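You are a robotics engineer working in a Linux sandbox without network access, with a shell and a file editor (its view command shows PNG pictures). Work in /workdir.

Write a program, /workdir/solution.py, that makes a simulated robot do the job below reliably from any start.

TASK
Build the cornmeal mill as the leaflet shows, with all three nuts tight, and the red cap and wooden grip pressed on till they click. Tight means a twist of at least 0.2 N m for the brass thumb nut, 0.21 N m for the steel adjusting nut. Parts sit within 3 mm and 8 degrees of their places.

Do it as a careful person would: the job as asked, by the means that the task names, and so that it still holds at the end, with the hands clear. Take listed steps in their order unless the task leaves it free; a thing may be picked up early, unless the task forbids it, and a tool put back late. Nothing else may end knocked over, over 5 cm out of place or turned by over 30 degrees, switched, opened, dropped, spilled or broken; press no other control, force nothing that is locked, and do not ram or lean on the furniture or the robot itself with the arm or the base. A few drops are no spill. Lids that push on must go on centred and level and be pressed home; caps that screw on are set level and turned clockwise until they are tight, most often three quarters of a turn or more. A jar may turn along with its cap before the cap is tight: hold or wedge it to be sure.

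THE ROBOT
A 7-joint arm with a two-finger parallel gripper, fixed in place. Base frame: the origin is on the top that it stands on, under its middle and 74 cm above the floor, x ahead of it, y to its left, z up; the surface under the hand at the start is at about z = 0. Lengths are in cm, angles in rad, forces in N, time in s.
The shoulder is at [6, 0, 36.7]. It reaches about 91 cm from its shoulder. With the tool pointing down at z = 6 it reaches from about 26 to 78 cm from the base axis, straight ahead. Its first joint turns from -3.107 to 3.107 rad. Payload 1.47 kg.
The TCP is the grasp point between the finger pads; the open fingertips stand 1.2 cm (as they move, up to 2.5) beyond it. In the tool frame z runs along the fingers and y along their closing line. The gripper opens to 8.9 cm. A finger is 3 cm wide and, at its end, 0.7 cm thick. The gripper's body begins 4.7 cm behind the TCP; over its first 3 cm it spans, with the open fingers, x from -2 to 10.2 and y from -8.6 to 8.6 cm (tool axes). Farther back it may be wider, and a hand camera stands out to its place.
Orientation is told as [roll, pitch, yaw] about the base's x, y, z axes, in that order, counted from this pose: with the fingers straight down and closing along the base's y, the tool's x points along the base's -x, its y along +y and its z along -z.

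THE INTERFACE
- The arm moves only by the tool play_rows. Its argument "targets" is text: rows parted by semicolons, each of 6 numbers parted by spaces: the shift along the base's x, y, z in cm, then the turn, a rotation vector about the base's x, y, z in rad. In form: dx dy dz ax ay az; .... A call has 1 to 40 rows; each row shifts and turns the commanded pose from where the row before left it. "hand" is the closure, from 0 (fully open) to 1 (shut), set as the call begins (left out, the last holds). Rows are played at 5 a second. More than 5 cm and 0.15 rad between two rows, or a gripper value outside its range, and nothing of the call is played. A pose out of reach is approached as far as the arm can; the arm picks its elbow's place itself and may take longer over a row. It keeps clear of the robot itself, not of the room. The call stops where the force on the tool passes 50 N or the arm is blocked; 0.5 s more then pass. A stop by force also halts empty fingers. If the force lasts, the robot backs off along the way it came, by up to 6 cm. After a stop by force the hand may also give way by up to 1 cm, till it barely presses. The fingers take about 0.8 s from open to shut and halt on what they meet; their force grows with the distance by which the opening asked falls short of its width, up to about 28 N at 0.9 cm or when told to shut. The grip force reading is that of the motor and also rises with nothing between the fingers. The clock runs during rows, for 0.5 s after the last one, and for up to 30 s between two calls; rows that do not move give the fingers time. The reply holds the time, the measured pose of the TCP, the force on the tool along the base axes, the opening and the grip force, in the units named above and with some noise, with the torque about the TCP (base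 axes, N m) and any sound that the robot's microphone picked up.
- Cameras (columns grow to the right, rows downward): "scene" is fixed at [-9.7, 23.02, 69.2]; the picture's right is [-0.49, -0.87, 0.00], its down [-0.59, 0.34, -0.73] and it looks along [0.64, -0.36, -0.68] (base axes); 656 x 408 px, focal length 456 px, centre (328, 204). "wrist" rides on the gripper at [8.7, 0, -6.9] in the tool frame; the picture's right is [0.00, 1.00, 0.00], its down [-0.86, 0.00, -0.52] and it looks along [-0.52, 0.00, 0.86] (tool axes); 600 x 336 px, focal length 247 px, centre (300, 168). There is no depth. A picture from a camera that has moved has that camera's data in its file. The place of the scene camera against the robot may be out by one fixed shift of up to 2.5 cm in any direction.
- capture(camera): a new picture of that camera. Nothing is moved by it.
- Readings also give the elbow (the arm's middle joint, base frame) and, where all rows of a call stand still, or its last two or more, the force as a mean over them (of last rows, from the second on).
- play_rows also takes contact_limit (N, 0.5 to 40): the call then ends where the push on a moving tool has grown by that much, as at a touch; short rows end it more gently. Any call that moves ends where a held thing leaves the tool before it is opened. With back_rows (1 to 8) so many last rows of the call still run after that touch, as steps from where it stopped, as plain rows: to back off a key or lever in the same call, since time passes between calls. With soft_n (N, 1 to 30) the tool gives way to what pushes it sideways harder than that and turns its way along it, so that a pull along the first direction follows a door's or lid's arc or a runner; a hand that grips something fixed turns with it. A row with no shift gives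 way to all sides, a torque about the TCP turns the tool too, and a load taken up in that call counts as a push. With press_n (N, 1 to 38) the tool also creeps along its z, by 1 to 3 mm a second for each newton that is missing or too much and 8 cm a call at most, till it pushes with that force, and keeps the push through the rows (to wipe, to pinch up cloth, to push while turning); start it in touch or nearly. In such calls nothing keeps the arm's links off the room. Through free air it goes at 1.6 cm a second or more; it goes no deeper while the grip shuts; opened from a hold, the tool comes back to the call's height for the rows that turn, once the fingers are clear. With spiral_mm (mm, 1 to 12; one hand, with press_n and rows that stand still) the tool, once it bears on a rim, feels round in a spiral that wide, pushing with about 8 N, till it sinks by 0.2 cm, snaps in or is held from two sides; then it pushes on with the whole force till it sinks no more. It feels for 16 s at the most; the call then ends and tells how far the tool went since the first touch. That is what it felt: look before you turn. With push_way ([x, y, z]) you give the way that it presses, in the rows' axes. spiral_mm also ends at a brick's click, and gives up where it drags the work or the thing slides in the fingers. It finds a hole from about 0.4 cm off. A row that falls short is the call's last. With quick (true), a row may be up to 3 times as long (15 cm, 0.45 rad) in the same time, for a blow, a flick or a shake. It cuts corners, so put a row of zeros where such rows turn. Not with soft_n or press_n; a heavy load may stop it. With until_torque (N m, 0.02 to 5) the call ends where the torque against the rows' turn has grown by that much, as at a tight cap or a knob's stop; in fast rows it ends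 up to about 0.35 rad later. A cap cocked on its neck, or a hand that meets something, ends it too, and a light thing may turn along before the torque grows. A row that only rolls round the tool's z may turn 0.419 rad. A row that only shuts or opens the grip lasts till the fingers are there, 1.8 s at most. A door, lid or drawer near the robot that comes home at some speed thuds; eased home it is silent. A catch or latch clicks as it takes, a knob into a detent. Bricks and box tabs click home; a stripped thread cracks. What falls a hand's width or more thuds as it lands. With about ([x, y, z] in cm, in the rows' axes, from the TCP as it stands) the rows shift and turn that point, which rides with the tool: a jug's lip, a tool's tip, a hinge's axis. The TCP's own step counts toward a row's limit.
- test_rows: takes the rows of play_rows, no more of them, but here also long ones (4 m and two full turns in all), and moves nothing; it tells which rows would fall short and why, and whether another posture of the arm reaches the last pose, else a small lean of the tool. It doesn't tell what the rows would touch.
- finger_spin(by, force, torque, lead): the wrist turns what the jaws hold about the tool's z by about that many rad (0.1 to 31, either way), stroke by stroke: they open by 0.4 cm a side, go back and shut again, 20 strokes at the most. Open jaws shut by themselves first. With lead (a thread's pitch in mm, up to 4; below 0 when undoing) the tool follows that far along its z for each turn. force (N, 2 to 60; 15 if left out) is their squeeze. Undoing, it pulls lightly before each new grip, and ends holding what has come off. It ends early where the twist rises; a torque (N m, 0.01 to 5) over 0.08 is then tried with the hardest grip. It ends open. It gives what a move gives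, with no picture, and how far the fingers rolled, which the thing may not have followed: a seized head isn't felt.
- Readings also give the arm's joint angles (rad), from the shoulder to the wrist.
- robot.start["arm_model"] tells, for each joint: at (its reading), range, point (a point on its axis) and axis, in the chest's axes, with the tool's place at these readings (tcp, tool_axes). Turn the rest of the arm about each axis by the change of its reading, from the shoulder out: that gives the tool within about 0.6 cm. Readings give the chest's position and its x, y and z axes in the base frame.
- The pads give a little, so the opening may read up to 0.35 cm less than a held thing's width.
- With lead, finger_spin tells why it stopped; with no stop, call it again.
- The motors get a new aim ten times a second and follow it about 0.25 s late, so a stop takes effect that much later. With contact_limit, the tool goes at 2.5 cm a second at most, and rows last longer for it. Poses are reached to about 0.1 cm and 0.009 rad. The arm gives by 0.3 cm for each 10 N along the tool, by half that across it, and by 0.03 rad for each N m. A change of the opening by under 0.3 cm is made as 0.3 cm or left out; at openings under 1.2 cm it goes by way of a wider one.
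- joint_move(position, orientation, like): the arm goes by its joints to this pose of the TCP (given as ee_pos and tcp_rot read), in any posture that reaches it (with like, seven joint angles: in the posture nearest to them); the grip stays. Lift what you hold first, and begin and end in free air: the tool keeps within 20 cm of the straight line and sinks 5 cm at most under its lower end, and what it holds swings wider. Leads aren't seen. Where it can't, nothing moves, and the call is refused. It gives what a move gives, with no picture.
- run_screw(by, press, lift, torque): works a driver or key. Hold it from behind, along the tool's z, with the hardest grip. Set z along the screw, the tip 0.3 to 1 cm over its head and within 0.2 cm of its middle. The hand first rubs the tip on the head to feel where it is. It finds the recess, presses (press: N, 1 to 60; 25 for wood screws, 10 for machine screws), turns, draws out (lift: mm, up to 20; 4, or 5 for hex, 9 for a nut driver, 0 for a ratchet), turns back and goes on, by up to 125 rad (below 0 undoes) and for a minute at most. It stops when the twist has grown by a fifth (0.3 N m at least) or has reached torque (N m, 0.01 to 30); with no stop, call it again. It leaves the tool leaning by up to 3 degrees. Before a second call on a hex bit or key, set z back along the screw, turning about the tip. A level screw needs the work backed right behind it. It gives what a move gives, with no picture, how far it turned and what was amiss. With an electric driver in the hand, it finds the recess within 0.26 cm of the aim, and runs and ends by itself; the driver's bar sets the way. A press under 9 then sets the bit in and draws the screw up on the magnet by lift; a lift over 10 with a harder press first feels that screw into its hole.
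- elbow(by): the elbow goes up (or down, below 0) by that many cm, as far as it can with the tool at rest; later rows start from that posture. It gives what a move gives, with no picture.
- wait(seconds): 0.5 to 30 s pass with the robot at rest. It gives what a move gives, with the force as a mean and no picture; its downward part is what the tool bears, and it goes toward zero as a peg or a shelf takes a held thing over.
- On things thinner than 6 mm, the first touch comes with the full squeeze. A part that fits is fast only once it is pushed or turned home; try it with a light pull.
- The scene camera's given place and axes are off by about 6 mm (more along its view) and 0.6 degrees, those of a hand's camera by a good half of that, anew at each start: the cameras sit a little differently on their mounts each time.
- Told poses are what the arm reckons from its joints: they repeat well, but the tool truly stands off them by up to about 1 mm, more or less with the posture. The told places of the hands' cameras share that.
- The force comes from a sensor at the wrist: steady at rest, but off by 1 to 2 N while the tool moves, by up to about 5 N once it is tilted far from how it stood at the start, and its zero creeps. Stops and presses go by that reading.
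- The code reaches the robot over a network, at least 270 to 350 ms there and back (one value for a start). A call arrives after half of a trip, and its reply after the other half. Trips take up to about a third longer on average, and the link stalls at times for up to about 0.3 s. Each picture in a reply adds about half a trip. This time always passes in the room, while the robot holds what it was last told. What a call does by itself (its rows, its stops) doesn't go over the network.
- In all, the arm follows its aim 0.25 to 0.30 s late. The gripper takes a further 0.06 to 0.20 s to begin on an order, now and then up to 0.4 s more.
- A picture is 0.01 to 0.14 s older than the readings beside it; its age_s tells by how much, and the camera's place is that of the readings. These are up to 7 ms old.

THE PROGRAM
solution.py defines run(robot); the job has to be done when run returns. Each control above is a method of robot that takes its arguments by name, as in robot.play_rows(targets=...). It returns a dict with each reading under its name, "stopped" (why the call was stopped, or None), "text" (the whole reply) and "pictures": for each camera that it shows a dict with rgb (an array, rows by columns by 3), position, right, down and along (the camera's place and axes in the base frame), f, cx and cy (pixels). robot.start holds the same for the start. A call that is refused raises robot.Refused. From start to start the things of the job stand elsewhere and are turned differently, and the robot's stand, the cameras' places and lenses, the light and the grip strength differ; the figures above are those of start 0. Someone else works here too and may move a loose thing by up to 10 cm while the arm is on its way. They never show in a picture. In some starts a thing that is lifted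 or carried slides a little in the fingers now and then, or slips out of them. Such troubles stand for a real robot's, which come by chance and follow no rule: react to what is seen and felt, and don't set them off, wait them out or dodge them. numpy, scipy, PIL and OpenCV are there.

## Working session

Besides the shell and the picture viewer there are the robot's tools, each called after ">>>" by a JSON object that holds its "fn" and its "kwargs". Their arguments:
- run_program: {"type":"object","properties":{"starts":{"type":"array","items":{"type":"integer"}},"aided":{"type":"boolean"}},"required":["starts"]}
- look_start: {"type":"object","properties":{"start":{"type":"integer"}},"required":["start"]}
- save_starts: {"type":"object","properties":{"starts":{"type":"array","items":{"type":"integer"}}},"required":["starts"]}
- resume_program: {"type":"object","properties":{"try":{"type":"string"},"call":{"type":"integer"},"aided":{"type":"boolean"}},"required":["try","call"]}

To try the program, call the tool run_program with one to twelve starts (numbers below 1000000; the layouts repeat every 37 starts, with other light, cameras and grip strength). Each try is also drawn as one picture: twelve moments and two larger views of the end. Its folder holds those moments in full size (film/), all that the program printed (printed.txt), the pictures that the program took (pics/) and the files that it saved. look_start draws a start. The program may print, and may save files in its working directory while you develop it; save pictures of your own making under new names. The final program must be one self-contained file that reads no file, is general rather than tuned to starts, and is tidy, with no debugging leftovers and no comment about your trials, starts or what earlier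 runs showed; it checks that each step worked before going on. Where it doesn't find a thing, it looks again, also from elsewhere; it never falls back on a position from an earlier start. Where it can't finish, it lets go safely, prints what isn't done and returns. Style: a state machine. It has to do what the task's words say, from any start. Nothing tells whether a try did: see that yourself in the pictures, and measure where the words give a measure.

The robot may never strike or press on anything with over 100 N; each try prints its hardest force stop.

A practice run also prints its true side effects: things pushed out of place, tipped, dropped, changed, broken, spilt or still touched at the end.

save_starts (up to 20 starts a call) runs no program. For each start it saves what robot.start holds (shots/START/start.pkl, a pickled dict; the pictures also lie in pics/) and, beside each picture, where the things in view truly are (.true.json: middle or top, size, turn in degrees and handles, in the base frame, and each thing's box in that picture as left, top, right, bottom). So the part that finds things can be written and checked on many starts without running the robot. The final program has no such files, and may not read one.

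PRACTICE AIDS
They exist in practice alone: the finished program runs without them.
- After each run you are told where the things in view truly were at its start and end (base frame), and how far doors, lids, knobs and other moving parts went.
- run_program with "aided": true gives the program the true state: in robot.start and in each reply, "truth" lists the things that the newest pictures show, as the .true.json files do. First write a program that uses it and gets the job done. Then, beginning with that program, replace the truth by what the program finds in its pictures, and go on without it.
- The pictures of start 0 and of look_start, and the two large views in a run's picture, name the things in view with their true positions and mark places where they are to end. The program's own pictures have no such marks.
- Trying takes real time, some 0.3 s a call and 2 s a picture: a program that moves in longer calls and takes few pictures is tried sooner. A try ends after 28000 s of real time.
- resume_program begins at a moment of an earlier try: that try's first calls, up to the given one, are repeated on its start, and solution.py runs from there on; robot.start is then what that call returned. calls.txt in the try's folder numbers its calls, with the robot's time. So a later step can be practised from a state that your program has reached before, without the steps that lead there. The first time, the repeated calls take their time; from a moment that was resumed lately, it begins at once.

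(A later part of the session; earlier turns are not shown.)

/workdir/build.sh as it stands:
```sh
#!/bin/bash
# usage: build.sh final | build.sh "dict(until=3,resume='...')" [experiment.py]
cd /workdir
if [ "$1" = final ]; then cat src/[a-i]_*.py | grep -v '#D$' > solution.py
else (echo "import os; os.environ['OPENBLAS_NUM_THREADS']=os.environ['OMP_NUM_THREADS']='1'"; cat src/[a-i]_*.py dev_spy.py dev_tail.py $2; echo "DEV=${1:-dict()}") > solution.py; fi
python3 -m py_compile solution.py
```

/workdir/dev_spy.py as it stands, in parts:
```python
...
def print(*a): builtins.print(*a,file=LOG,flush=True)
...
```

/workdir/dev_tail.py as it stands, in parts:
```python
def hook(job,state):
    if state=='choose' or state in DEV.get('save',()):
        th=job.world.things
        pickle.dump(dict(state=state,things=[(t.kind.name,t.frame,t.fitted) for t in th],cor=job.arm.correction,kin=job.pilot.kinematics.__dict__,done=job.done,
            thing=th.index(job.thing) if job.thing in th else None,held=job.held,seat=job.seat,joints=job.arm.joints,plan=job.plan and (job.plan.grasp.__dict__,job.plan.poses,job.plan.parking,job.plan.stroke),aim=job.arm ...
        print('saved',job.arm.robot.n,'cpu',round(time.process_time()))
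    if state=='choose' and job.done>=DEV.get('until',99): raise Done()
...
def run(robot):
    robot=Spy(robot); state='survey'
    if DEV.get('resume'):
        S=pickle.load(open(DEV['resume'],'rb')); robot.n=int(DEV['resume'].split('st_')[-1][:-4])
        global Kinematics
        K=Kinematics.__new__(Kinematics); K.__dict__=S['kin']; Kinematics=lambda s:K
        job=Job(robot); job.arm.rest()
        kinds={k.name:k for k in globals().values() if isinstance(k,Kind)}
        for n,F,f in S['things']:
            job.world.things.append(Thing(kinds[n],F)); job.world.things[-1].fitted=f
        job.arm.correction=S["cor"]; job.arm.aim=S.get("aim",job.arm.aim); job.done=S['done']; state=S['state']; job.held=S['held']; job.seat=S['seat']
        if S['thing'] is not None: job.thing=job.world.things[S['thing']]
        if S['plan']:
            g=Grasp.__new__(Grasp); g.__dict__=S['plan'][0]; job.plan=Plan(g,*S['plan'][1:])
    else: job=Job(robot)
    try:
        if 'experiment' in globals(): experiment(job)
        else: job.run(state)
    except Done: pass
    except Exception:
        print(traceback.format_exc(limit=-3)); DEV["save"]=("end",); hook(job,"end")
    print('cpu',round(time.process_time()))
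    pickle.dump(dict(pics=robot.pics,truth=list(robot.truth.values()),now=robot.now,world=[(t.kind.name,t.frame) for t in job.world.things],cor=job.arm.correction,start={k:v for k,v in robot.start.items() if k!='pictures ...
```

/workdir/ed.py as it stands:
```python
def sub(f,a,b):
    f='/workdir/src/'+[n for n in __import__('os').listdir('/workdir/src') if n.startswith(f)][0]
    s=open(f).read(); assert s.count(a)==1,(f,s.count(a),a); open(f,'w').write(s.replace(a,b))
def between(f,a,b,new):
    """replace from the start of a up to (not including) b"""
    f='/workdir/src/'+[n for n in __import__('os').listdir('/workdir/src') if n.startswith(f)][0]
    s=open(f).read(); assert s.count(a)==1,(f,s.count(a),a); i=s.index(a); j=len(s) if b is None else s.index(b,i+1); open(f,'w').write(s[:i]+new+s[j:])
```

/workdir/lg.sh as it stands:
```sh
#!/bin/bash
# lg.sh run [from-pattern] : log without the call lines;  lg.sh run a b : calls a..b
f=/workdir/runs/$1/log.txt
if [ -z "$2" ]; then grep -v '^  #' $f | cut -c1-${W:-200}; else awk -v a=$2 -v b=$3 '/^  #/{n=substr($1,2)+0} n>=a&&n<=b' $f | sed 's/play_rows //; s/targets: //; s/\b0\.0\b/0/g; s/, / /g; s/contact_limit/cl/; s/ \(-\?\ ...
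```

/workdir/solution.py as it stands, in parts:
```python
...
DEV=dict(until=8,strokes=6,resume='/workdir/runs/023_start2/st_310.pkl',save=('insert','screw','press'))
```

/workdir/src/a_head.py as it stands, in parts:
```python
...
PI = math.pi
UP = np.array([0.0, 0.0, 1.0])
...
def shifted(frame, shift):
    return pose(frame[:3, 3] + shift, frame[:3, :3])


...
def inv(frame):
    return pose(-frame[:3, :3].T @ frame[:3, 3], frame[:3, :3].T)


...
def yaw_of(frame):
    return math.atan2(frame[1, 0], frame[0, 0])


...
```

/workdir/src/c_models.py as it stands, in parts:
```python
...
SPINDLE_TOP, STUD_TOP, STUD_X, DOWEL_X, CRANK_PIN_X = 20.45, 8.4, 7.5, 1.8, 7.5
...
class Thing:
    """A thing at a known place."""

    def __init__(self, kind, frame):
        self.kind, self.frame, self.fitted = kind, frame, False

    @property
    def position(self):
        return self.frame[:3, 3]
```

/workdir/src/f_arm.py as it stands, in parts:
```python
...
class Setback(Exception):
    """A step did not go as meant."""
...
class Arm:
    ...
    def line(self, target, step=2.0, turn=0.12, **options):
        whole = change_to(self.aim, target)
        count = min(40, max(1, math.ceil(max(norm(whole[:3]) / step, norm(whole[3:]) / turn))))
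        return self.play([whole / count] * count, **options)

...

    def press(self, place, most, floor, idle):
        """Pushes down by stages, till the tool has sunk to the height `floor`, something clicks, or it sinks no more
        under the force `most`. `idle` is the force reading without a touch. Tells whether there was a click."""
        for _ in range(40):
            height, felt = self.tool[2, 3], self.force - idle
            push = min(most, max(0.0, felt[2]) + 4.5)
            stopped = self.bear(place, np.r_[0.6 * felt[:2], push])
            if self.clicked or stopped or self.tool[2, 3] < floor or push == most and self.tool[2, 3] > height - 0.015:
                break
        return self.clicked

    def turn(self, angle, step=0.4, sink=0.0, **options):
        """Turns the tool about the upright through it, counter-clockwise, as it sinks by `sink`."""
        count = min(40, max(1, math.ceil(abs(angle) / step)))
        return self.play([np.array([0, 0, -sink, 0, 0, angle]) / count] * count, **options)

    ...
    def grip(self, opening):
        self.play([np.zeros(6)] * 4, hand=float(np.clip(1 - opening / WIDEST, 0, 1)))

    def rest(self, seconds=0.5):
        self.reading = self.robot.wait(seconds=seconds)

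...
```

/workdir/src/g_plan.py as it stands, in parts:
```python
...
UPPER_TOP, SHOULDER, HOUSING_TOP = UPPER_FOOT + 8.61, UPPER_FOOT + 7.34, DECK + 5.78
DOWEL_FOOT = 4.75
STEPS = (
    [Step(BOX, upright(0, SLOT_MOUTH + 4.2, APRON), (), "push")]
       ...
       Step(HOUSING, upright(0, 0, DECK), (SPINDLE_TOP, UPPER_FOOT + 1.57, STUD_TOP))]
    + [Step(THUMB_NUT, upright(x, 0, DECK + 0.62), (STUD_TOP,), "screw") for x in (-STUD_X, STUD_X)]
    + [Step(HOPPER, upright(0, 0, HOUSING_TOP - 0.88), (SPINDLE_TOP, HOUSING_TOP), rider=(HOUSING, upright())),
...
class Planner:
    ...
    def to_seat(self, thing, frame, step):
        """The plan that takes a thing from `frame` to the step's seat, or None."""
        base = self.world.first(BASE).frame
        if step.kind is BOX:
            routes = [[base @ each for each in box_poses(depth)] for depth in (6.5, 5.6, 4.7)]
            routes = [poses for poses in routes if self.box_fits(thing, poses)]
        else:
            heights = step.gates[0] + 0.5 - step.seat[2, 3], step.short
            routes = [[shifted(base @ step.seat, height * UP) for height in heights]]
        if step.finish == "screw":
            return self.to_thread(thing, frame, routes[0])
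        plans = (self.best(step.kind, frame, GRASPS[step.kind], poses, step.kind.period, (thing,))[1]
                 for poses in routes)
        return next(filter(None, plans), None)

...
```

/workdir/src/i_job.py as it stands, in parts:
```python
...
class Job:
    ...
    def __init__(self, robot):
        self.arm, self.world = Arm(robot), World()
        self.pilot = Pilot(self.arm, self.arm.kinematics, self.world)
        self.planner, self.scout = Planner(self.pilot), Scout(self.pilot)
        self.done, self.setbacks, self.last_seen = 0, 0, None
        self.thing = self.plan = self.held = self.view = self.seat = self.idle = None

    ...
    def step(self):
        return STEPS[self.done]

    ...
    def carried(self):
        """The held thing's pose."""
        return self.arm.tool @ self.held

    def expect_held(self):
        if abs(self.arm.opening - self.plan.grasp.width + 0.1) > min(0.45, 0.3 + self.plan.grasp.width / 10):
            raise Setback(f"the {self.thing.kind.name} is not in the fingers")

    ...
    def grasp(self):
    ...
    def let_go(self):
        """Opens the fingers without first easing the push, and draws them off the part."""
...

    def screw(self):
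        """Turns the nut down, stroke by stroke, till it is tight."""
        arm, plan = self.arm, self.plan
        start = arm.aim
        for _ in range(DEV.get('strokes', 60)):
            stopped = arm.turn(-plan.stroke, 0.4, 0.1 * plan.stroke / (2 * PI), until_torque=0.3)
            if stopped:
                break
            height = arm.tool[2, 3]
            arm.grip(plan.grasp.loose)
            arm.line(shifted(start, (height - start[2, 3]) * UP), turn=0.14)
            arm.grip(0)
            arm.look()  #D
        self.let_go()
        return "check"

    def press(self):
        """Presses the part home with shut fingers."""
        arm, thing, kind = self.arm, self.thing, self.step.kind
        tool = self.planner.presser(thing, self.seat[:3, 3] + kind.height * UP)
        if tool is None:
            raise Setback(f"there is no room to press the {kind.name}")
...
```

```bash
cd /workdir && ./lg.sh 026_start2 | tail -40; W=330 ./lg.sh 026_start2 338 390 | grep -v 'wait\|capture' | sed 's/stopped in row/STOP/; s/the force on the tool changed.*tool got//'
```

```text
== choose thumb nut
saved 311 cpu 1
== approach thumb nut
confirm thumb nut 0.81 [ 0.024 -0.008  0.   ] -7.283063041541027e-14
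== grasp thumb nut
== approach thumb nut
confirm thumb nut 0.0 [-0.021 -0.036  0.   ] 0.0
== choose thumb nut
saved 326 cpu 2
== approach thumb nut
confirm thumb nut 0.8 [-0.038 -0.048  0.   ] -1.7319479184152442e-13
== grasp thumb nut
measure [ 0.001 -0.001  0.023 -0.   ] (0.4582933834653156, 0.9921259842519685)
held [ 0.08   0.002 -0.045] [ 0.001 -0.002  0.   ]
== aim thumb nut
track [ 0.002 -0.003 -0.039  0.001 -0.001  0.   ] (0.362075018125761, 0.9920634920634921) (0.3355253528566137, 0.9921259842519685)
base 0.87 [-0.009  0.059  0.017] [ 0.001  0.001 -0.001]
== insert thumb nut
saved 344 cpu 3
lowered True 0.7 [-0.036 -0.003] [0.  0.  0.3]
== screw thumb nut
saved 347 cpu 4
== check thumb nut
check 0.79 1.0 [0.055 0.075 0.382] 0.07069611813346555
== choose thumb nut
saved 388 cpu 4
cpu 4
  #338 t624.2 joint_move {like: [0.74 -.13 -.01 2.35 0 .92 -.64]} -> [36.55 27.46 27.21] [0.006 .004 -1.768] F [0 -.1 -.4] M [0.02 -.01 0] o 2.59 28.1 [0.721 -.131 .01 2.353 0 .915 -.642]   || nut[36.5 27.4 25.2] y-41 t0 z24.2
  #339 t625.9 joint_move {like: [0.59 -.04 -0 2.25 -0 .92 -.06]} -> [42.57 24.5 27.19] [0 0 -2.485] F [0.2 -.1 -.5] M [0.02 .03 -.01] o 2.59 28.2 [0.616 -.031 -.024 2.244 -.002 .929 -.065]   || nut[42.5 24.5 25.1] y-82 t0 z24.2
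  #340 t627.6 joint_move {like: [0.45 .06 -0 2.15 -0 .94 .52]} -> [48.16 20.3 26.93] [0.005 .005 3.075] F [-0.2 .2 -.6] M [-0.01 -.03 0] o 2.59 28.1 [0.538 .059 -.087 2.145 -.002 .935 .518]   || nut[48.2 20.3 24.9] y-123 t0 z23.9
  #341 t629.4 {(5 [0.001 0 -14.023])} -> [48.14 20.36 12.87] [0.004 .003 3.074] F [0.3 .4 -.1] M [-0.04 .03 0] o 2.59 27.8    || nut[48.1 20.3 10.8] y-123 t0 z9.9
track [ .002 -.003 -.039  .001 -.001  .   ] (0.362075018125761 .9920634920634921) (0.3355253528566137 .9921259842519685)
base .87 [-0.009  .059  .017] [ .001  .001 -.001]
  #344 t632.3 {(1 [-0.01 .045 .005 0 0 -.001])} -> [48.15 20.29 12.9] [0.004 .003 3.074] F [0 0 -.1] M [0.01 0 0] o 2.59 27.9    
== insert thumb nut
saved 344 cpu 3
  #345 t633.8 {(3 [0 0 -1.2]) cl: 5} -> [48.11 20.39 11.71] [0.004 .003 3.074] F [0 -.2 -.4] M [0.03 -.01 -.01] o 2.59 27.6    || nut[48.1 20.4 9.7] y-123 t0 z8.8
  #346 t636.8 {(11 [0 0 -.8]) cl: 3.5} -> [48.17 20.35 10.96] [0.004 .003 3.074] F [-0.1 0 -.2] M [0.01 -.01 .01] o 2.59 28.0    || nut[48.1 20.3 8.9] y-123 t0 z8.0
  #347 t638.2 {(2 [0 0 -.8]) cl: 5} -> [48.1 20.36 10.49] [0.004 .003 3.074] F [0 0 .3] M [0.03 .04 .02] o 2.59 27.8  STOP 2:   || nut[48.1 20.3 8.4] y-123 t0 z7.5
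lowered True .7 [-0.036 -.003] [0.  .  .3]
== screw thumb nut
saved 347 cpu 4
  #348 t640.2 {(6 [0 0 -.038 0 0 -2.356]) until_torque: .3} -> [48.08 20.34 10.45] [0.003 .002 .716] F [-1.0 .7 .1] M [-0.02 .01 -.02] o 2.59 27.9    || nut[48.1 20.3 8.4] y102 t0 z7.5
  #349 t642.1 {(4 [0 0 0]) hand: .5730337078651686} -> [48.08 20.34 10.44] [0.004 .001 .717] F [0.1 .2 -.1] M [-0.02 0 -.01] o 3.82 0    
  #350 t646.3 {(17 [0 0 -.003 0 0 2.356])} -> [48.17 20.36 10.39] [0.002 .004 3.076] F [0.1 -.1 -.3] M [0.02 .01 -.01] o 3.82 .1    
  #351 t648.4 {(4 [0 0 0]) hand: 1.0} -> [48.16 20.33 10.37] [0.002 .003 3.072] F [-0.1 -.4 0] M [0.02 -.01 -.03] o 2.52 27.6    
  #354 t652.2 {(6 [0 0 -.038 0 0 -2.356]) until_torque: .3} -> [48.04 20.3 10.33] [0.002 .004 .707] F [-2.5 -1.5 1.0] M [0.01 -.01 .02] o 2.52 27.4    || nut[48.1 20.3 8.3] y-34 t0 z7.4
  #355 t654.1 {(4 [0 0 0]) hand: .5730337078651686} -> [48.18 20.33 10.33] [0.002 .004 .716] F [-0.1 -.2 -.1] M [0.04 -.03 -.01] o 3.85 .1    
  #356 t658.3 {(17 [0 0 -.082 0 0 2.356])} -> [48.16 20.36 10.38] [0.003 .003 3.07] F [0.3 .1 .2] M [0.01 .04 0] o 3.85 0    
  #357 t660.4 {(4 [0 0 0]) hand: 1.0} -> [48.15 20.35 10.35] [0.005 .002 3.069] F [0.4 -.7 .1] M [0 .06 0] o 2.59 27.8    
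  #360 t664.2 {(6 [0 0 -.038 0 0 -2.356]) until_torque: .3} -> [48.03 20.31 10.31] [0.004 .005 .709] F [-2.4 -2.1 .8] M [0 .02 0] o 2.59 27.7    || nut[48.1 20.3 8.3] y-169 t0 z7.4
  #361 t666.2 {(4 [0 0 0]) hand: .5730337078651686} -> [48.2 20.33 10.31] [0.003 .005 .717] F [-0.1 -.2 -.2] M [0.05 -.02 -.01] o 3.82 .1    
  #362 t670.6 {(17 [0 0 .018 0 0 2.356])} -> [48.14 20.38 10.28] [0.003 .002 3.074] F [0.2 0 .2] M [0.01 .02 -.01] o 3.82 .1    
  #363 t672.7 {(4 [0 0 0]) hand: 1.0} -> [48.13 20.33 10.27] [0.005 .001 3.07] F [0.1 -1.5 .3] M [-0.05 .04 -.01] o 2.52 28.1    
  #366 t676.5 {(6 [0 0 -.038 0 0 -2.356]) until_torque: .3} -> [48.06 20.33 10.24] [0.005 .002 .709] F [-2.3 -2.5 1.1] M [0.03 -.05 .02] o 2.52 28.1    || nut[48.1 20.3 8.3] y56 t0 z7.3
  #367 t678.5 {(4 [0 0 0]) hand: .5730337078651686} -> [48.1 20.38 10.26] [0.005 .002 .717] F [0.1 -.3 0] M [0.06 .02 -.01] o 3.85 .1    
  #368 t682.7 {(17 [0 0 -.032 0 0 2.356])} -> [48.13 20.31 10.22] [0.005 .003 3.07] F [0.1 0 0] M [0 .03 -.01] o 3.85 0    
  #369 t684.8 {(4 [0 0 0]) hand: 1.0} -> [48.18 20.33 10.27] [0.005 .003 3.066] F [-0.1 -1.4 .4] M [-0.03 .01 0] o 2.59 28.2    
  #372 t688.7 {(6 [0 0 -.038 0 0 -2.356]) until_torque: .3} -> [48.02 20.3 10.25] [0.003 .005 .708] F [-4.0 -2.8 4.0] M [-0.04 .05 .02] o 2.59 27.6    || nut[48.1 20.3 8.2] y-79 t0 z7.3
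  #373 t691.0 {(4 [0 0 0]) hand: .5730337078651686} -> [48.01 20.29 10.24] [0.003 .004 .708] F [0.3 0 .1] M [0.01 .03 0] o 3.82 .1    
  #374 t695.2 {(17 [0 0 .047 0 0 2.356])} -> [48.13 20.37 10.18] [0.004 .004 3.068] F [0.1 0 0] M [0.01 .01 0] o 3.82 .1    
  #375 t697.2 {(4 [0 0 0]) hand: 1.0} -> [48.12 20.36 10.17] [0.004 .004 3.07] F [0 -.6 .4] M [-0.01 .01 0] o 2.48 28.6    
  #378 t701.0 {(6 [0 0 -.038 0 0 -2.356]) until_torque: .3} -> [48.08 20.31 10.12] [0.003 .004 .705] F [-2.3 -2.3 .7] M [0.06 0 .02] o 2.48 27.9    || nut[48.1 20.3 8.2] y145 t0 z7.3
  #379 t703.0 {(4 [0 0 0]) hand: .5730337078651686} -> [48.14 20.33 10.13] [0.003 .003 .714] F [0.3 .1 .1] M [0 .05 -.01] o 3.82 0    
  #380 t707.3 {(17 [0 0 -.092 0 0 2.356])} -> [48.17 20.3 9.92] [0.002 .001 3.07] F [0.2 0 .9] M [0 .03 -.01] o 3.82 0    
  #381 t709.4 {(4 [0 0 0]) hand: 1.0} -> [48.16 20.34 9.94] [0.002 .001 3.07] F [-0.1 .2 .7] M [-0.01 -.03 .02] o 2.59 27.3    
  #384 t713.1 {(4 [0 0 0]) hand: .5730337078651686} -> [48.16 20.34 9.94] [0.002 .001 3.07] F [-0.1 .2 .5] M [-0.01 -.03 0] o 3.74 0    
  #385 t714.7 {(4 [0.023 -.011 2.32 -.001 .001 -.001])} -> [48.13 20.34 12.31] [0.002 .001 3.07] F [-0.2 -.1 .3] M [0.02 -.04 -.01] o 3.74 .1    
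== check thumb nut
  #386 t716.1 {(3 [0 0 6.0])} -> [48.2 20.33 18.31] [0.002 .003 3.07] F [0 0 .3] M [0.01 0 -.01] o 3.74 0    
check .79 1.0 [0.055 .075 .382] .07069611813346555
== choose thumb nut
saved 388 cpu 4
cpu 4
```

```bash
cd /workdir && cat > e1.py <<'EOF'
exec(open('/workdir/ed.py').read())
between('i','    def screw(self)','    def press(self','''    def screw(self):
        """Turns the nut down, stroke by stroke, till it is tight."""
        arm, plan = self.arm, self.plan
        start, turned = arm.aim, 0.0
        free = (self.carried()[2, 3] - self.seat[2, 3] - 0.15) / LEAD
        while turned < 2 * PI * 10:
            pace = 0.4 if turned + plan.stroke < free else 0.08
            stopped = arm.turn(-plan.stroke, pace, LEAD * plan.stroke, until_torque=DEV['tq'])
            turned += plan.stroke
            if stopped:
                arm.rest()  #D
                arm.rest(2)  #D
                break
            arm.grip(plan.grasp.loose)
            arm.turn(plan.stroke)
            arm.line(shifted(start, -LEAD * turned * UP), hand=0.5)
            arm.grip(0)
        self.let_go()
        return "check"

'''.replace(", hand=0.5)",")"))
sub('g','DOWEL_FOOT = 4.75','DOWEL_FOOT = 4.75\nLEAD = 0.1 / (2 * PI)')
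EOF
python3 e1.py; ./build.sh "dict(until=8,tq=0.3,resume='/workdir/runs/026_start2/st_347.pkl',save=('insert','screw','press'))"
```

```text
(no output)
```

>>> {"fn": "resume_program", "kwargs": {"try": "026_start2", "call": 347, "aided": true}}

```text
start 2: the program ran to its end; ended at 811 s after 89 calls; force stops 0; side effects: none; picture: runs/027_start2/film.png
truly, at the start (base frame, cm): cornmeal mill base middle [48.4, 28.0, 10.3], turned 101.0 degrees; meal scoop box middle [30.8, 21.6, 1.8], turned 0.0 degrees; steel dowel middle [16.0, 40.5, 2.2], turned 0.0 degrees; steel dowel middle [21.0, 40.5, 2.2], turned 0.0 degrees; lower grinding burr middle [16.5, 32.5, 1.3], turned 0.0 degrees; bronze bearing middle [24.0, 32.5, 0.9], turned 0.0 degrees; upper grinding burr middle [31.2, 38.0, 4.7], turned 0.0 degrees; green burr housing middle [74.5, 39.0, 3.3], turned 0.0 degrees; cream hopper middle [82.2, 28.5, 2.5], turned 0.0 degrees; green crank middle [73.2, 2.2, 1.8], turned 152.0 degrees; black spacer middle [16.0, 18.0, 0.9], turned 0.0 degrees; brass thumb nut middle [16.0, 25.0, 1.3], turned 0.0 degrees; brass thumb nut middle [23.0, 25.0, 1.3], turned 0.0 degrees; steel adjusting nut middle [23.0, 18.0, 1.1], turned 0.0 degrees; red spindle cap middle [68.0, 21.5, 1.3], turned 0.0 degrees; wooden crank grip middle [69.0, 29.0, 2.8], turned 0.0 degrees
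truly, at the end (base frame, cm): cornmeal mill base middle [48.4, 28.0, 10.3], turned 101.0 degrees; meal scoop box middle [50.1, 28.3, 2.6], turned 101.0 degrees; upper grinding burr middle [46.6, 27.7, 12.4], turned 101.0 degrees; green burr housing middle [46.6, 27.7, 9.1], turned 101.0 degrees; cream hopper middle [82.2, 28.5, 2.5], turned 0.0 degrees; green crank middle [73.2, 2.2, 1.8], turned 152.0 degrees; black spacer middle [16.0, 18.0, 0.9], turned 0.0 degrees; brass thumb nut middle [48.1, 20.3, 7.8], turned -133.0 degrees; steel adjusting nut middle [23.0, 18.0, 1.1], turned 0.0 degrees; red spindle cap middle [68.0, 21.5, 1.3], turned 0.0 degrees; wooden crank grip middle [69.0, 29.0, 2.8], turned 0.0 degrees; speckled enamel tray middle [24.0, 29.0, 0.8], turned 0.0 degrees; pale yellow enamel tray middle [76.0, 29.0, 0.6], turned 0.0 degrees; mill leaflet middle [50.0, 54.7, 13.3], turned 0.0 degrees
```

```bash
cd /workdir && W=420 ./lg.sh 027_start2 348 440 | grep 'until\|wait\|check' | sed 's/stopped in row/STOP/; s/the force on the tool changed.*tool got//; s/until_torque/ut/'
```

```text
  #348 t639.5 wait {seconds: .5} -> [48.11 20.35 10.48] [0.003 .004 3.074] F [0.2 0 .2] M [0.03 .06 .02] o 2.59 28.3    || base[48.4 28.0 10.3] y101 t0 z0.0; box[50.1 28.3 2.6] y101 t0 z1.2; burr[46.6 27.7 12.4] y101 t0 z8.1; housing[46.6 27.7 9.1] y101 t0 z6.2; hopper[82.2 28.5 2.5] y0 t0 z0.4; crank[73.2 2.2 1.8] y152 t0 z0.0; spacer[16.0 18.0 .9] y0 t0 z0.4; nut[16.0 25.0 1.3] y0 t0 z0.4; nut[48.1 20.3 8.4] y-123 
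  #349 t641.5 {(6 [0 0 -.038 0 0 -2.356]) ut: .3} -> [48.09 20.33 10.44] [0.003 .002 .714] F [-0.8 .3 .2] M [0.04 .04 -.03] o 2.59 27.8    || nut[48.1 20.3 8.4] y102 t0 z7.5
  #354 t650.5 {(6 [0 0 -.038 0 0 -2.356]) ut: .3} -> [48.07 20.33 10.34] [0.002 .005 .714] F [-0.6 .2 -.2] M [0 .06 .02] o 2.52 27.6    || nut[48.1 20.3 8.3] y-34 t0 z7.4
  #359 t659.6 {(6 [0 0 -.038 0 0 -2.356]) ut: .3} -> [48.12 20.34 10.27] [0.002 0 .717] F [-0.2 -.1 .2] M [-0.01 .04 .02] o 2.59 27.6    || nut[48.1 20.3 8.3] y-168 t0 z7.4
  #364 t668.7 {(6 [0 0 -.038 0 0 -2.356]) ut: .3} -> [48.06 20.31 10.26] [0.004 .004 .709] F [-2.0 -1.9 .7] M [0.01 .03 .03] o 2.52 28.3    || nut[48.1 20.3 8.3] y56 t0 z7.3
  #369 t677.6 {(6 [0 0 -.038 0 0 -2.356]) ut: .3} -> [48.07 20.33 10.21] [0.002 0 .707] F [-1.9 -2.0 1.0] M [0.04 .03 .02] o 2.59 28.3    || nut[48.1 20.3 8.2] y-79 t0 z7.3
  #374 t686.6 {(6 [0 0 -.038 0 0 -2.356]) ut: .3} -> [48.08 20.31 10.15] [0.003 .002 .715] F [-0.5 -.4 .3] M [0.03 0 -.01] o 2.52 27.8    || nut[48.1 20.3 8.2] y146 t0 z7.3
  #379 t695.7 {(6 [0 0 -.038 0 0 -2.356]) ut: .3} -> [48.03 20.32 10.05] [0.003 .005 .709] F [-2.1 -2.5 1.0] M [0.01 .01 .02] o 2.59 28.4    || nut[48.1 20.3 8.1] y10 t0 z7.2
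  #384 t704.9 {(6 [0 0 -.038 0 0 -2.356]) ut: .3} -> [48.05 20.29 9.99] [0.004 .005 .712] F [-2.1 -2.2 .9] M [0.04 .02 0] o 2.52 27.9    || nut[48.1 20.3 8.1] y-125 t0 z7.2
  #389 t714.0 {(6 [0 0 -.038 0 0 -2.356]) ut: .3} -> [48.06 20.31 9.96] [0.002 .005 .71] F [-2.3 -2.0 .9] M [0.01 -.03 .02] o 2.59 28.1    || nut[48.1 20.3 8.1] y100 t0 z7.2
  #394 t723.0 {(6 [0 0 -.038 0 0 -2.356]) ut: .3} -> [48.05 20.33 9.85] [0.002 .007 .708] F [-1.8 -2.3 .8] M [0.13 .13 .01] o 2.52 27.9    || nut[48.1 20.3 8.0] y-35 t0 z7.1
  #399 t732.2 {(6 [0 0 -.038 0 0 -2.356]) ut: .3} -> [48.05 20.33 9.86] [0.003 .001 .712] F [-0.4 -.5 .3] M [0.01 -.02 -.04] o 2.59 27.8    || nut[48.1 20.3 8.0] y-170 t0 z7.1
  #404 t741.5 {(6 [0 0 -.038 0 0 -2.356]) ut: .3} -> [48.04 20.32 9.77] [0.004 .003 .71] F [-3.8 -1.6 1.3] M [0.06 -.08 .02] o 2.52 27.7    || nut[48.1 20.3 8.0] y54 t0 z7.1
  #409 t751.5 {(6 [0 0 -.038 0 0 -2.356]) ut: .3} -> [48.04 20.32 9.71] [0 .002 .708] F [-3.7 -1.3 1.1] M [0.07 -.06 .02] o 2.59 28.3    || nut[48.1 20.3 7.9] y-81 t0 z7.0
  #414 t760.6 {(6 [0 0 -.038 0 0 -2.356]) ut: .3} -> [48.06 20.32 9.65] [0.002 .004 .712] F [-2.6 -1.7 1.0] M [0.05 -.1 0] o 2.52 28.0    || nut[48.1 20.3 7.9] y144 t0 z7.0
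  #419 t774.9 {(30 [0 0 -.038 0 0 -2.356]) ut: .3} -> [48.05 20.3 9.59] [0.002 .004 .714] F [-3.9 -1.1 2.1] M [-0.12 .02 .02] o 2.59 28.3    || nut[48.1 20.3 7.8] y9 t0 z6.9
  #424 t789.4 {(30 [0 0 -.038 0 0 -2.356]) ut: .3} -> [48.05 20.31 9.61] [0 .007 .721] F [-3.9 -.6 1.9] M [-0.14 -.03 .18] o 2.52 27.8    || nut[48.1 20.3 7.8] y-125 t0 z6.9
  #429 t799.8 {(30 [0 0 -.038 0 0 -2.356]) ut: .3} -> [48.14 20.32 9.62] [-0.001 0 2.639] F [0.2 .2 .1] M [-0.03 -.01 -.25] o 2.48 27.9  STOP 7: the torque grew by the amount asked; the commanded pose is now the measured one  || nut[48.1 20.3 7.8] y-134 t0 z6.9
  #430 t801.1 wait {seconds: .5} -> [48.14 20.32 9.62] [-0.002 0 2.644] F [1.1 -.1 0] M [0.14 .03 -.04] o 2.48 27.7    || nut[48.1 20.3 7.8] y-133 t0 z6.9
  #431 t803.9 wait {seconds: 2} -> [48.13 20.32 9.62] [-0.002 0 2.646] F [0.9 -.3 0] M [0 -.08 -.1] o 2.48 28.0    
== check thumb nut
  #435 t810.0 wait {seconds: .5} -> [48.14 20.34 18.09] [-0.004 .002 2.655] F [-0.2 .1 -.2] M [-0.01 -.03 -.01] o 3.82 .1    
check .74 1.0 [0.029 .021 .175] -.3533018217599828
```

```bash
cd /workdir && cat > x2.py <<'EOF'
def experiment(job):
    arm=job.arm
    print([t for t in arm.robot.now if 'thumb' in t['name']])
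    for k in range(30):
        arm.turn(-.03,.03)
    arm.grip(3.8); arm.turn(.9); arm.grip(0)
    arm.turn(-.9,.03,until_torque=.6)
    arm.grip(3.8); arm.turn(.9)
    x=arm.robot.finger_spin(by=0.6,force=28,torque=0.3,lead=1); print(x['text'])
    print([t for t in arm.robot.now if 'thumb' in t['name']])
EOF
./build.sh "dict(resume='/workdir/runs/026_start2/st_347.pkl')" x2.py; sed -i 's/        job.arm.correction=S\["cor"\]; job.arm.aim=S.get("aim",job.arm.aim);/        job.arm.correction=S["cor"]; job.arm.aim=job.arm.tool if DEV.get("fresh") else S.get("aim",job.arm.aim);/' dev_tail.py; ./build.sh "dict(fresh=1,resume='/workdir/runs/026_start2/st_347.pkl')" x2.py; W=200 ./lg.sh 027_start2 424 429 | cut -c1-150
```

```text
  #424 t789.4 {(30 [0 0 -.038 0 0 -2.356]) until_torque: .3} -> [48.05 20.31 9.61] [0 .007 .721] F [-3.9 -.6 1.9] M [-0.14 -.03 .18] o 2.52 27.8    ||
  #425 t791.8 {(4 [0 0 0]) hand: .5730337078651686} -> [48.05 20.31 9.6] [0 .006 .717] F [0.1 .4 -.1] M [-0.05 .01 -.01] o 3.82 .1    
  #426 t793.9 {(6 [0 0 0 0 0 2.356])} -> [48.15 20.37 9.67] [-0.002 .002 3.073] F [0.3 .2 .1] M [-0.04 .02 0] o 3.82 .1    
  #427 t794.9 {(1 [0 0 0])} -> [48.13 20.35 9.63] [-0.002 0 3.073] F [-0.3 .2 -.1] M [-0.02 -.05 0] o 3.82 .1    
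  #428 t797.1 {(4 [0 0 0]) hand: 1.0} -> [48.13 20.35 9.63] [-0.002 0 3.073] F [-0.3 -.2 0] M [0.11 -.05 -.03] o 2.59 27.8    
  #429 t799.8 {(30 [0 0 -.038 0 0 -2.356]) until_torque: .3} -> [48.14 20.32 9.62] [-0.001 0 2.639] F [0.2 .2 .1] M [-0.03 -.01 -.25] o 2.48 27.9  sto
```

>>> {"fn": "resume_program", "kwargs": {"try": "027_start2", "call": 428, "aided": true}}

```text
start 2: the program ran to its end; ended at 862 s after 38 calls; force stops 0; side effects: none; picture: runs/028_start2/film.png
truly, at the start (base frame, cm): cornmeal mill base middle [48.4, 28.0, 10.3], turned 101.0 degrees; meal scoop box middle [30.8, 21.6, 1.8], turned 0.0 degrees; steel dowel middle [16.0, 40.5, 2.2], turned 0.0 degrees; steel dowel middle [21.0, 40.5, 2.2], turned 0.0 degrees; lower grinding burr middle [16.5, 32.5, 1.3], turned 0.0 degrees; bronze bearing middle [24.0, 32.5, 0.9], turned 0.0 degrees; upper grinding burr middle [31.2, 38.0, 4.7], turned 0.0 degrees; green burr housing middle [74.5, 39.0, 3.3], turned 0.0 degrees; cream hopper middle [82.2, 28.5, 2.5], turned 0.0 degrees; green crank middle [73.2, 2.2, 1.8], turned 152.0 degrees; black spacer middle [16.0, 18.0, 0.9], turned 0.0 degrees; brass thumb nut middle [16.0, 25.0, 1.3], turned 0.0 degrees; brass thumb nut middle [23.0, 25.0, 1.3], turned 0.0 degrees; steel adjusting nut middle [23.0, 18.0, 1.1], turned 0.0 degrees; red spindle cap middle [68.0, 21.5, 1.3], turned 0.0 degrees; wooden crank grip middle [69.0, 29.0, 2.8], turned 0.0 degrees
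truly, at the end (base frame, cm): cornmeal mill base middle [48.4, 28.0, 10.3], turned 101.0 degrees; meal scoop box middle [50.1, 28.3, 2.6], turned 101.0 degrees; green burr housing middle [46.6, 27.7, 9.1], turned 101.0 degrees; cream hopper middle [82.2, 28.5, 2.5], turned 0.0 degrees; green crank middle [73.2, 2.2, 1.8], turned 152.0 degrees; black spacer middle [16.0, 18.0, 0.9], turned 0.0 degrees; brass thumb nut middle [48.1, 20.3, 7.8], turned -142.0 degrees; steel adjusting nut middle [23.0, 18.0, 1.1], turned 0.0 degrees; red spindle cap middle [68.0, 21.5, 1.3], turned 0.0 degrees; wooden crank grip middle [69.0, 29.0, 2.8], turned 0.0 degrees; speckled enamel tray middle [24.0, 29.0, 0.8], turned 0.0 degrees; pale yellow enamel tray middle [76.0, 29.0, 0.6], turned 0.0 degrees; mill leaflet middle [50.0, 54.7, 13.3], turned 0.0 degrees
```

```bash
cd /workdir && grep -v '^  #' runs/028_start2/log.txt | cut -c1-900;  W=520 ./lg.sh 028_start2 349 440 | grep '^  #' | sed 's/stopped in row/STOP/; s/{(1 \[0 0 -0 0 0 -.03\])}//; s/until_torque/ut/; s/|| base.*nut\[48/nut[48/'
```

```text
[{'name': 'brass thumb nut', 'centre': [48.1, 20.3, 7.8], 'size': [2.6, 2.6, 1.8], 'yaw': -125.0, 'tilt': 0, 'foot_top_z': [6.9, 8.7]}]
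time_s: 861.5
ee_pos: [48.12, 20.32, 9.59]
tcp_rot: [0.0, 0.0, 2.424]
wrist_force: [-0.2, 0.1, 0.3]
mean force: [-0.16, 0.13, 0.18]
moment: [0.0, -0.03, 0.0]
opening: 3.85
finger_force: 0.0
joint angles: [0.548, 0.422, -0.093, 2.251, 0.086, 0.471, 1.105]
elbow: [20.59, 8.28, 61.29]
chest position: [0.01, 0.0, 36.69]
chest axes: [[1.0, 0.0, 0.0], [0.0, 1.0, 0.0], [0.0, 0.0, 1.0]]
fingers rolled: 0.593
strokes: 2
[{'name': 'brass thumb nut', 'centre': [48.1, 20.3, 7.8], 'size': [2.6, 2.6, 1.8], 'yaw': -142.0, 'tilt': 0, 'foot_top_z': [6.9, 8.7]}]
cpu 1
  #349 t799.5 {(1 [0 0 0 0 0 -.03])} -> [48.15 20.34 9.65] [-0.002 0 3.049] F [0 -.2 -.2] M [-0.01 -.06 .11] o 2.59 27.9    || nut[48.1 20.3 7.8] y-126 t0 z6.9
  #350 t800.6 {(1 [0 0 0 0 0 -.03])} -> [48.14 20.34 9.65] [-0.002 .002 3.019] F [0 0 0] M [0.07 -.03 .14] o 2.59 27.6    || nut[48.1 20.3 7.8] y-128 t0 z6.9
  #351 t801.6 {(1 [0 0 0 0 0 -.03])} -> [48.14 20.33 9.65] [-0.002 .002 2.988] F [0.1 0 0] M [0.12 .01 .19] o 2.59 27.8    || nut[48.1 20.3 7.8] y-129 t0 z6.9
  #352 t802.6 {(1 [0 0 0 0 0 -.03])} -> [48.14 20.33 9.65] [-0.002 .002 2.96] F [-0.1 -.2 .4] M [-0.04 -.02 .15] o 2.59 28.4    
  #353 t803.7 {(1 [0 0 0 0 0 -.03])} -> [48.14 20.33 9.64] [-0.002 .002 2.927] F [0.2 0 .1] M [-0.1 .03 .17] o 2.56 28.0    
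  #354 t804.7 {(1 [0 0 0 0 0 -.03])} -> [48.14 20.33 9.64] [-0.002 .003 2.897] F [-0.2 .2 .1] M [-0.07 -.04 .17] o 2.56 27.7    
  #355 t805.7 {(1 [0 0 0 0 0 -.03])} -> [48.14 20.33 9.64] [-0.002 .003 2.868] F [-0.4 -.2 .1] M [0.05 -.05 .14] o 2.56 27.0    
  #356 t806.8 {(1 [0 0 0 0 0 -.03])} -> [48.14 20.33 9.64] [-0.002 .004 2.834] F [-0.4 -.1 .3] M [-0.01 -.04 .07] o 2.56 28.1    
  #357 t807.9 {(1 [0 0 0 0 0 -.03])} -> [48.13 20.33 9.64] [-0.002 .003 2.809] F [0 -.1 .3] M [-0.01 -.01 .11] o 2.56 28.0    
  #358 t808.9 {(1 [0 0 0 0 0 -.03])} -> [48.13 20.33 9.64] [-0.002 .005 2.778] F [0.2 -.1 -.1] M [0.01 .01 .05] o 2.52 28.0    
  #359 t810.0 {(1 [0 0 0 0 0 -.03])} -> [48.13 20.33 9.64] [-0.002 .005 2.747] F [-0.3 0 .2] M [0.01 -.02 .19] o 2.52 27.9    
  #360 t811.0 {(1 [0 0 0 0 0 -.03])} -> [48.12 20.33 9.64] [-0.002 .005 2.721] F [0.1 -.1 .2] M [0.05 .05 .19] o 2.48 28.4    || nut[48.1 20.3 7.8] y-130 t0 z6.9
  #361 t812.0 {(1 [0 0 0 0 0 -.03])} -> [48.12 20.33 9.64] [-0.002 .005 2.69] F [0.3 -.2 .2] M [-0.01 .04 .28] o 2.48 27.8    || nut[48.1 20.3 7.8] y-131 t0 z6.9
  #362 t813.1 {(1 [0 0 0 0 0 -.03])} -> [48.12 20.33 9.64] [-0.002 .005 2.658] F [-0.6 -.2 .1] M [-0.07 -.07 .23] o 2.52 28.1    || nut[48.1 20.3 7.8] y-132 t0 z6.9
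  #363 t814.1 {(1 [0 0 0 0 0 -.03])} -> [48.11 20.33 9.64] [-0.002 .007 2.629] F [-0.2 0 0] M [-0.03 -.05 .32] o 2.52 27.8    || nut[48.1 20.3 7.8] y-133 t0 z6.9
  #364 t815.2 {(1 [0 0 0 0 0 -.03])} -> [48.11 20.34 9.64] [-0.002 .007 2.6] F [0 .1 .6] M [-0.1 .03 .3] o 2.52 27.7    || nut[48.1 20.3 7.8] y-134 t0 z6.9
  #365 t816.2 {(1 [0 0 0 0 0 -.03])} -> [48.11 20.33 9.63] [-0.002 -.002 2.569] F [-0.2 -.1 -.1] M [-0.02 -.1 .29] o 2.52 28.0    || nut[48.1 20.3 7.8] y-135 t0 z6.9
  #366 t817.2 {(1 [0 0 0 0 0 -.03])} -> [48.11 20.33 9.63] [-0.002 -.002 2.541] F [-0.4 -.4 .9] M [-0.1 .07 .34] o 2.52 27.7    || nut[48.1 20.3 7.8] y-137 t0 z6.9
  #367 t818.3 {(1 [0 0 0 0 0 -.03])} -> [48.11 20.34 9.63] [-0.002 -.002 2.513] F [-0.2 -.3 -.1] M [0.15 -.17 .29] o 2.52 28.3    || nut[48.1 20.3 7.8] y-138 t0 z6.9
  #368 t819.3 {(1 [0 0 0 0 0 -.03])} -> [48.07 20.34 9.62] [-0.001 .007 2.485] F [0.1 0 .3] M [-0.07 .09 .37] o 2.52 27.9    
  #369 t820.3 {(1 [0 0 0 0 0 -.03])} -> [48.07 20.34 9.62] [-0.002 .005 2.451] F [-0.2 -.4 0] M [0.05 -.04 .34] o 2.56 27.8    || nut[48.1 20.3 7.8] y-139 t0 z6.9
  #370 t821.4 {(1 [0 0 0 0 0 -.03])} -> [48.06 20.35 9.62] [-0.002 .005 2.421] F [0.1 .1 -.1] M [0.07 -.11 .29] o 2.56 28.0    
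  #371 t822.4 {(1 [0 0 0 0 0 -.03])} -> [48.08 20.33 9.62] [0 .005 2.393] F [-2.4 .4 1.8] M [-0.05 .11 .25] o 2.56 28.2    || nut[48.1 20.3 7.8] y-140 t0 z6.9
  #372 t823.4 {(1 [0 0 0 0 0 -.03])} -> [48.11 20.31 9.62] [0 .004 2.362] F [0.3 .3 .3] M [-0.09 .07 .27] o 2.56 28.3    
  #373 t824.4 {(1 [0 0 0 0 0 -.03])} -> [48.09 20.32 9.62] [0 .003 2.326] F [-0.1 .3 .2] M [-0.04 0 .27] o 2.56 27.6    
  #374 t825.5 {(1 [0 0 0 0 0 -.03])} -> [48.09 20.32 9.61] [-0.002 .004 2.3] F [-0.2 .3 .2] M [-0.05 -.04 .26] o 2.59 27.8    
  #375 t826.5 {(1 [0 0 0 0 0 -.03])} -> [48.08 20.33 9.61] [-0.001 .003 2.269] F [-0.7 0 .7] M [-0.09 .01 .2] o 2.59 28.1    
  #376 t827.5 {(1 [0 0 0 0 0 -.03])} -> [48.08 20.33 9.61] [-0.002 .004 2.241] F [-0.6 -.1 .6] M [-0.06 0 .19] o 2.59 27.9    
  #377 t828.6 {(1 [0 0 0 0 0 -.03])} -> [48.07 20.34 9.61] [-0.002 .004 2.208] F [-0.4 -.1 .3] M [0 -.02 .14] o 2.56 27.5    
  #378 t829.7 {(1 [0 0 0 0 0 -.03])} -> [48.08 20.33 9.61] [-0.002 .003 2.175] F [0.1 .2 .2] M [0.02 -.01 .13] o 2.56 28.1    
  #379 t831.5 {(4 [0 0 0]) hand: .5730337078651686} -> [48.08 20.33 9.61] [-0.002 .003 2.173] F [0.1 0 .2] M [0 0 0] o 3.74 .1    
  #380 t833.1 {(3 [0 0 0 0 0 .9])} -> [48.11 20.34 9.59] [-0.003 -.002 3.07] F [-0.2 -.1 .1] M [0.03 -.03 -.01] o 3.74 .1    
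  #381 t835.1 {(4 [0 0 0]) hand: 1.0} -> [48.11 20.34 9.61] [0.002 .007 3.068] F [0.3 -1.4 .1] M [-0.06 -.08 -.12] o 2.52 27.7    
  #382 t844.1 {(31 [0 0 0 0 0 -.9]) ut: .6} -> [48.15 20.28 9.6] [0.003 -.002 2.177] F [-1.1 -1.4 .1] M [0.03 -.08 .18] o 2.56 27.9    || nut[48.1 20.3 7.8] y-142 t0 z6.9
  #383 t846.1 {(4 [0 0 0]) hand: .5730337078651686} -> [48.17 20.3 9.61] [0 .005 2.175] F [-0.1 .3 .2] M [-0.04 -.02 -.01] o 3.74 .1    
  #384 t847.6 {(3 [0 0 0 0 0 .9])} -> [48.13 20.36 9.62] [0.002 .002 3.076] F [0 .6 -.1] M [-0.07 -.01 -.01] o 3.74 .2    
  #385 t861.5 finger_spin {by: .6 force: 28 torque: .3 lead: 1} -> [48.12 20.32 9.59] [0 0 2.424] F [-0.2 .1 .3] M [0 -.03 0] o 3.85 0   fingers rolled: .593 strokes: 2 
```

```bash
cd /workdir
cat > e1.py <<'EOF'
exec(open('/workdir/ed.py').read())
between('i','    def screw(self)','    def press(self','''    def regrip(self, start):
        """Opens the fingers, turns them back to the pose `start` and shuts them. Returns the twist read while open."""
        arm = self.arm
        arm.grip(self.plan.grasp.loose)
        arm.turn(yaw_of(start) - yaw_of(arm.aim) + 2 * PI * (yaw_of(start) < yaw_of(arm.aim) - 0.2))
        arm.line(start)
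        idle = arm.twist
        arm.grip(0)
        self.expect_held()
        return idle

    def screw(self):
        """Runs the nut down, stroke by stroke, till it turns stiffly."""
        arm, stroke = self.arm, self.plan.stroke
        start = self.seat @ inv(self.held)
        while self.proud > -0.4:
            pace = 0.4 if self.proud > 0.2 else 0.12
            if arm.turn(-stroke, pace, LEAD * stroke, until_torque=0.14):
                return "tighten"
            self.proud -= LEAD * stroke
            self.regrip(shifted(start, self.proud * UP))
        raise Setback(f"the {self.step.kind.name} does not take the thread")

    def tighten(self):
        """Turns the nut in small steps till the twist is well over what counts as tight."""
        arm, twists = self.arm, [0.0]
        for _ in range(3):
            idle = self.regrip(shifted(self.seat, self.proud * UP) @ inv(self.held))
            for _ in range(int(min(1.3, self.plan.stroke) / 0.04)):
                arm.turn(-0.04)
                twists = sorted(twists + [arm.twist - idle])
                if twists[-2] > 0.29:
                    break
            print('twists', np.round(twists[-5:], 2), self.proud)  #D
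            if twists[-2] > 0.29 or twists[-2] < 0.12:
                break
        if twists[-2] < 0.12:
            self.proud -= LEAD
            self.regrip(shifted(self.seat, self.proud * UP) @ inv(self.held))
            return "screw"
        self.let_go()
        if twists[-2] < 0.22:
            raise Setback(f"the {self.step.kind.name} is not tight")
        return "check"

''')
sub('i','''            if step.finish == "screw":
                return "screw"
''','''            if step.finish == "screw":
                self.proud = height - seat[2, 3]
                return "screw"
''')
sub('i','self.seat = self.idle = None','self.seat = self.idle = self.proud = None')
sub('f','''    @property
    def clicked''','''    @property
    def twist(self):
        return self.reading["moment"][2]

    @property
    def clicked''')
sub('g','DECK + 0.62), (STUD_TOP,)','DECK + 0.69), (STUD_TOP,)')
EOF
python3 e1.py; sed -i 's/held=job.held,seat=job.seat,/held=job.held,seat=job.seat,proud=job.proud,/; s/job.seat=S\[.seat.\]/job.seat=S["seat"]; job.proud=S.get("proud")/' dev_tail.py;  ./build.sh "dict(until=15,resume='/workdir/runs/026_start2/st_344.pkl',save=('insert','screw','press'))"
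```

```text
(no output)
```

>>> {"fn": "resume_program", "kwargs": {"try": "026_start2", "call": 344, "aided": true}}

```text
start 2: the program ran to its end; ended at 1086 s after 244 calls; force stops 0; side effects: mill hopper is still touched; picture: runs/029_start2/film.png
truly, at the start (base frame, cm): cornmeal mill base middle [48.4, 28.0, 10.3], turned 101.0 degrees; meal scoop box middle [30.8, 21.6, 1.8], turned 0.0 degrees; steel dowel middle [16.0, 40.5, 2.2], turned 0.0 degrees; steel dowel middle [21.0, 40.5, 2.2], turned 0.0 degrees; lower grinding burr middle [16.5, 32.5, 1.3], turned 0.0 degrees; bronze bearing middle [24.0, 32.5, 0.9], turned 0.0 degrees; upper grinding burr middle [31.2, 38.0, 4.7], turned 0.0 degrees; green burr housing middle [74.5, 39.0, 3.3], turned 0.0 degrees; cream hopper middle [82.2, 28.5, 2.5], turned 0.0 degrees; green crank middle [73.2, 2.2, 1.8], turned 152.0 degrees; black spacer middle [16.0, 18.0, 0.9], turned 0.0 degrees; brass thumb nut middle [16.0, 25.0, 1.3], turned 0.0 degrees; brass thumb nut middle [23.0, 25.0, 1.3], turned 0.0 degrees; steel adjusting nut middle [23.0, 18.0, 1.1], turned 0.0 degrees; red spindle cap middle [68.0, 21.5, 1.3], turned 0.0 degrees; wooden crank grip middle [69.0, 29.0, 2.8], turned 0.0 degrees
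truly, at the end (base frame, cm): cornmeal mill base middle [48.3, 28.0, 10.3], turned 101.0 degrees; meal scoop box middle [50.1, 28.3, 2.6], turned 101.0 degrees; upper grinding burr middle [46.6, 27.7, 12.4], turned 101.0 degrees; green burr housing middle [46.6, 27.7, 9.1], turned 101.0 degrees; cream hopper middle [82.2, 28.4, 2.5], turned 0.0 degrees; green crank middle [73.2, 2.2, 1.8], turned 152.0 degrees; black spacer middle [16.0, 18.0, 0.9], turned 0.0 degrees; brass thumb nut middle [45.2, 35.1, 7.8], turned 42.0 degrees; brass thumb nut middle [48.1, 20.3, 7.8], turned -137.0 degrees; wooden crank grip middle [69.0, 29.0, 2.8], turned 0.0 degrees; pale yellow enamel tray middle [76.0, 29.0, 0.6], turned 0.0 degrees; mill leaflet middle [50.0, 54.7, 13.3], turned 0.0 degrees
```

```bash
cd /workdir && ./lg.sh 029_start2 | tail -48; W=330 ./lg.sh 029_start2 576 600 | grep '^  #'
```

```text
twists [0.24 0.25 0.27 0.3  0.35] 0.1055745031632036
== check thumb nut
check 0.76 1.0 [0.008 0.011 0.155] -0.46830124484338853
== choose thumb nut
saved 447 cpu 1
== approach thumb nut
confirm thumb nut 0.79 [-0.024  0.087  0.   ] -2.660094367001875e-13
== grasp thumb nut
measure [0.018 0.01  0.056 0.   ] (0.34751564099791865, 0.9765625)
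held [-0.08   0.009 -0.047] [ 0.003  0.002 -0.003]
== park thumb nut
== choose thumb nut
saved 466 cpu 4
== approach thumb nut
confirm thumb nut 0.79 [-0.001 -0.006  0.   ] -2.255973186038318e-13
== grasp thumb nut
measure [ 0.005 -0.005  0.028 -0.   ] (0.457449457863986, 1.0)
held [ 0.086  0.001 -0.044] [ 0.     0.    -0.001]
== aim thumb nut
track [ 0.088 -0.001 -0.141  0.     0.001  0.   ] (0.43060564281941166, 0.9921259842519685) (0.40793441383469375, 1.0)
base 0.82 [-0.036  0.077  0.042] [-0.002  0.001 -0.004]
== insert thumb nut
saved 484 cpu 5
lowered True 0.57 [ 0.058 -0.076] [ 0.9  0.4 -1.9]
== screw thumb nut
saved 487 cpu 5
== tighten thumb nut
twists [0.26 0.28 0.29 0.31 0.38] -0.008835240782093745
== check thumb nut
check 0.7 1.0 [0.073 0.05  0.161] -0.3274212516866415
== choose hopper
saved 581 cpu 6
== approach hopper
confirm hopper 0.74 [-0.038  0.075  0.   ] -9.245937349078304e-13
== grasp hopper
grasp: the hopper is not in the fingers
Traceback (most recent call last):
  File "solution.py", line 1446, in run
    state = getattr(self, state)()
  File "solution.py", line 1513, in grasp
    self.expect_held()
    ~~~~~~~~~~~~~~~~^^
  File "solution.py", line 1469, in expect_held
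    raise Setback(f"the {self.thing.kind.name} is not in the fingers")
<run_path>.Setback: the hopper is not in the fingers

saved 588 cpu 6
cpu 6
  #576 t1063.9 {(1 [0 0 0 0 0 -.04])} -> [45.1 35.14 9.86] [0.002 .003 -.612] F [-0.1 1.0 .1] M [0.04 0 .38] o 2.52 27.6    || nut[45.2 35.1 7.8] y42 t0 z6.9
  #577 t1066.7 {(4 [0 0 0]) hand: .5730337078651686} -> [45.16 35.1 9.91] [-0.002 .002 -.625] F [0.2 -.1 .3] M [0.02 .03 0] o 3.85 0    
  #578 t1068.3 {(4 [-0.014 -.008 2.483 .003 .001 .022])} -> [45.14 35.08 12.41] [0 .002 -.607] F [-0.2 -.3 -.2] M [0.06 -.04 -.01] o 3.85 .1    
  #579 t1069.7 {(3 [0 0 6.0])} -> [45.09 35.08 18.32] [-0.002 .002 -.607] F [-0.1 -.5 .1] M [0.08 -.01 -.01] o 3.85 .1    
  #580 t1071.0 wait {seconds: .5} -> [45.1 35.13 18.34] [-0.002 .002 -.607] F [0.2 -.3 .1] M [0.05 .03 -.01] o 3.85 .1    
  #581 capture
  #582 t1073.8 {(4 [0 0 0]) hand: .7528089887640449} -> [45.1 35.13 18.34] [-0.002 .002 -.607] F [0.1 -.4 .1] M [0.06 .02 -.01] o 2.16 .1    
  #583 t1077.2 joint_move {like: [-0.06 1.1 .39 1.27 .45 .45 .21]} -> [77.96 20.93 9.96] [-0.66 -.002 2.615] F [0.4 .8 .7] M [-0.15 .09 -.03] o 2.16 .1 [-0.052 1.1 .386 1.272 .459 .454 .211]   
  #584 t1078.5 wait {seconds: .5} -> [77.94 20.96 9.94] [-0.66 0 2.616] F [0.2 .7 .5] M [-0.11 .05 -.02] o 2.16 .1    
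  #585 capture
  #586 t1081.2 {(4 [1.036 1.934 -2.768]) cl: 6} -> [78.96 22.84 7.19] [-0.66 0 2.618] F [0.2 .7 .4] M [-0.1 .04 -.02] o 2.16 0    
  #587 t1083.9 {(9 [0.765 1.325 -1.977]) cl: 5} -> [79.77 24.18 5.18] [-0.66 -.002 2.618] F [0.1 .6 .2] M [-0.08 .02 -.03] o 2.16 .1    
  #588 t1085.9 {(4 [0 0 0]) hand: 1.0} -> [79.79 24.21 5.25] [-0.661 0 2.616] F [0.5 1.3 1.6] M [-0.03 0 -.02] o .65 27.8    || hopper[82.2 28.4 2.5] y0 t1 z0.3
```

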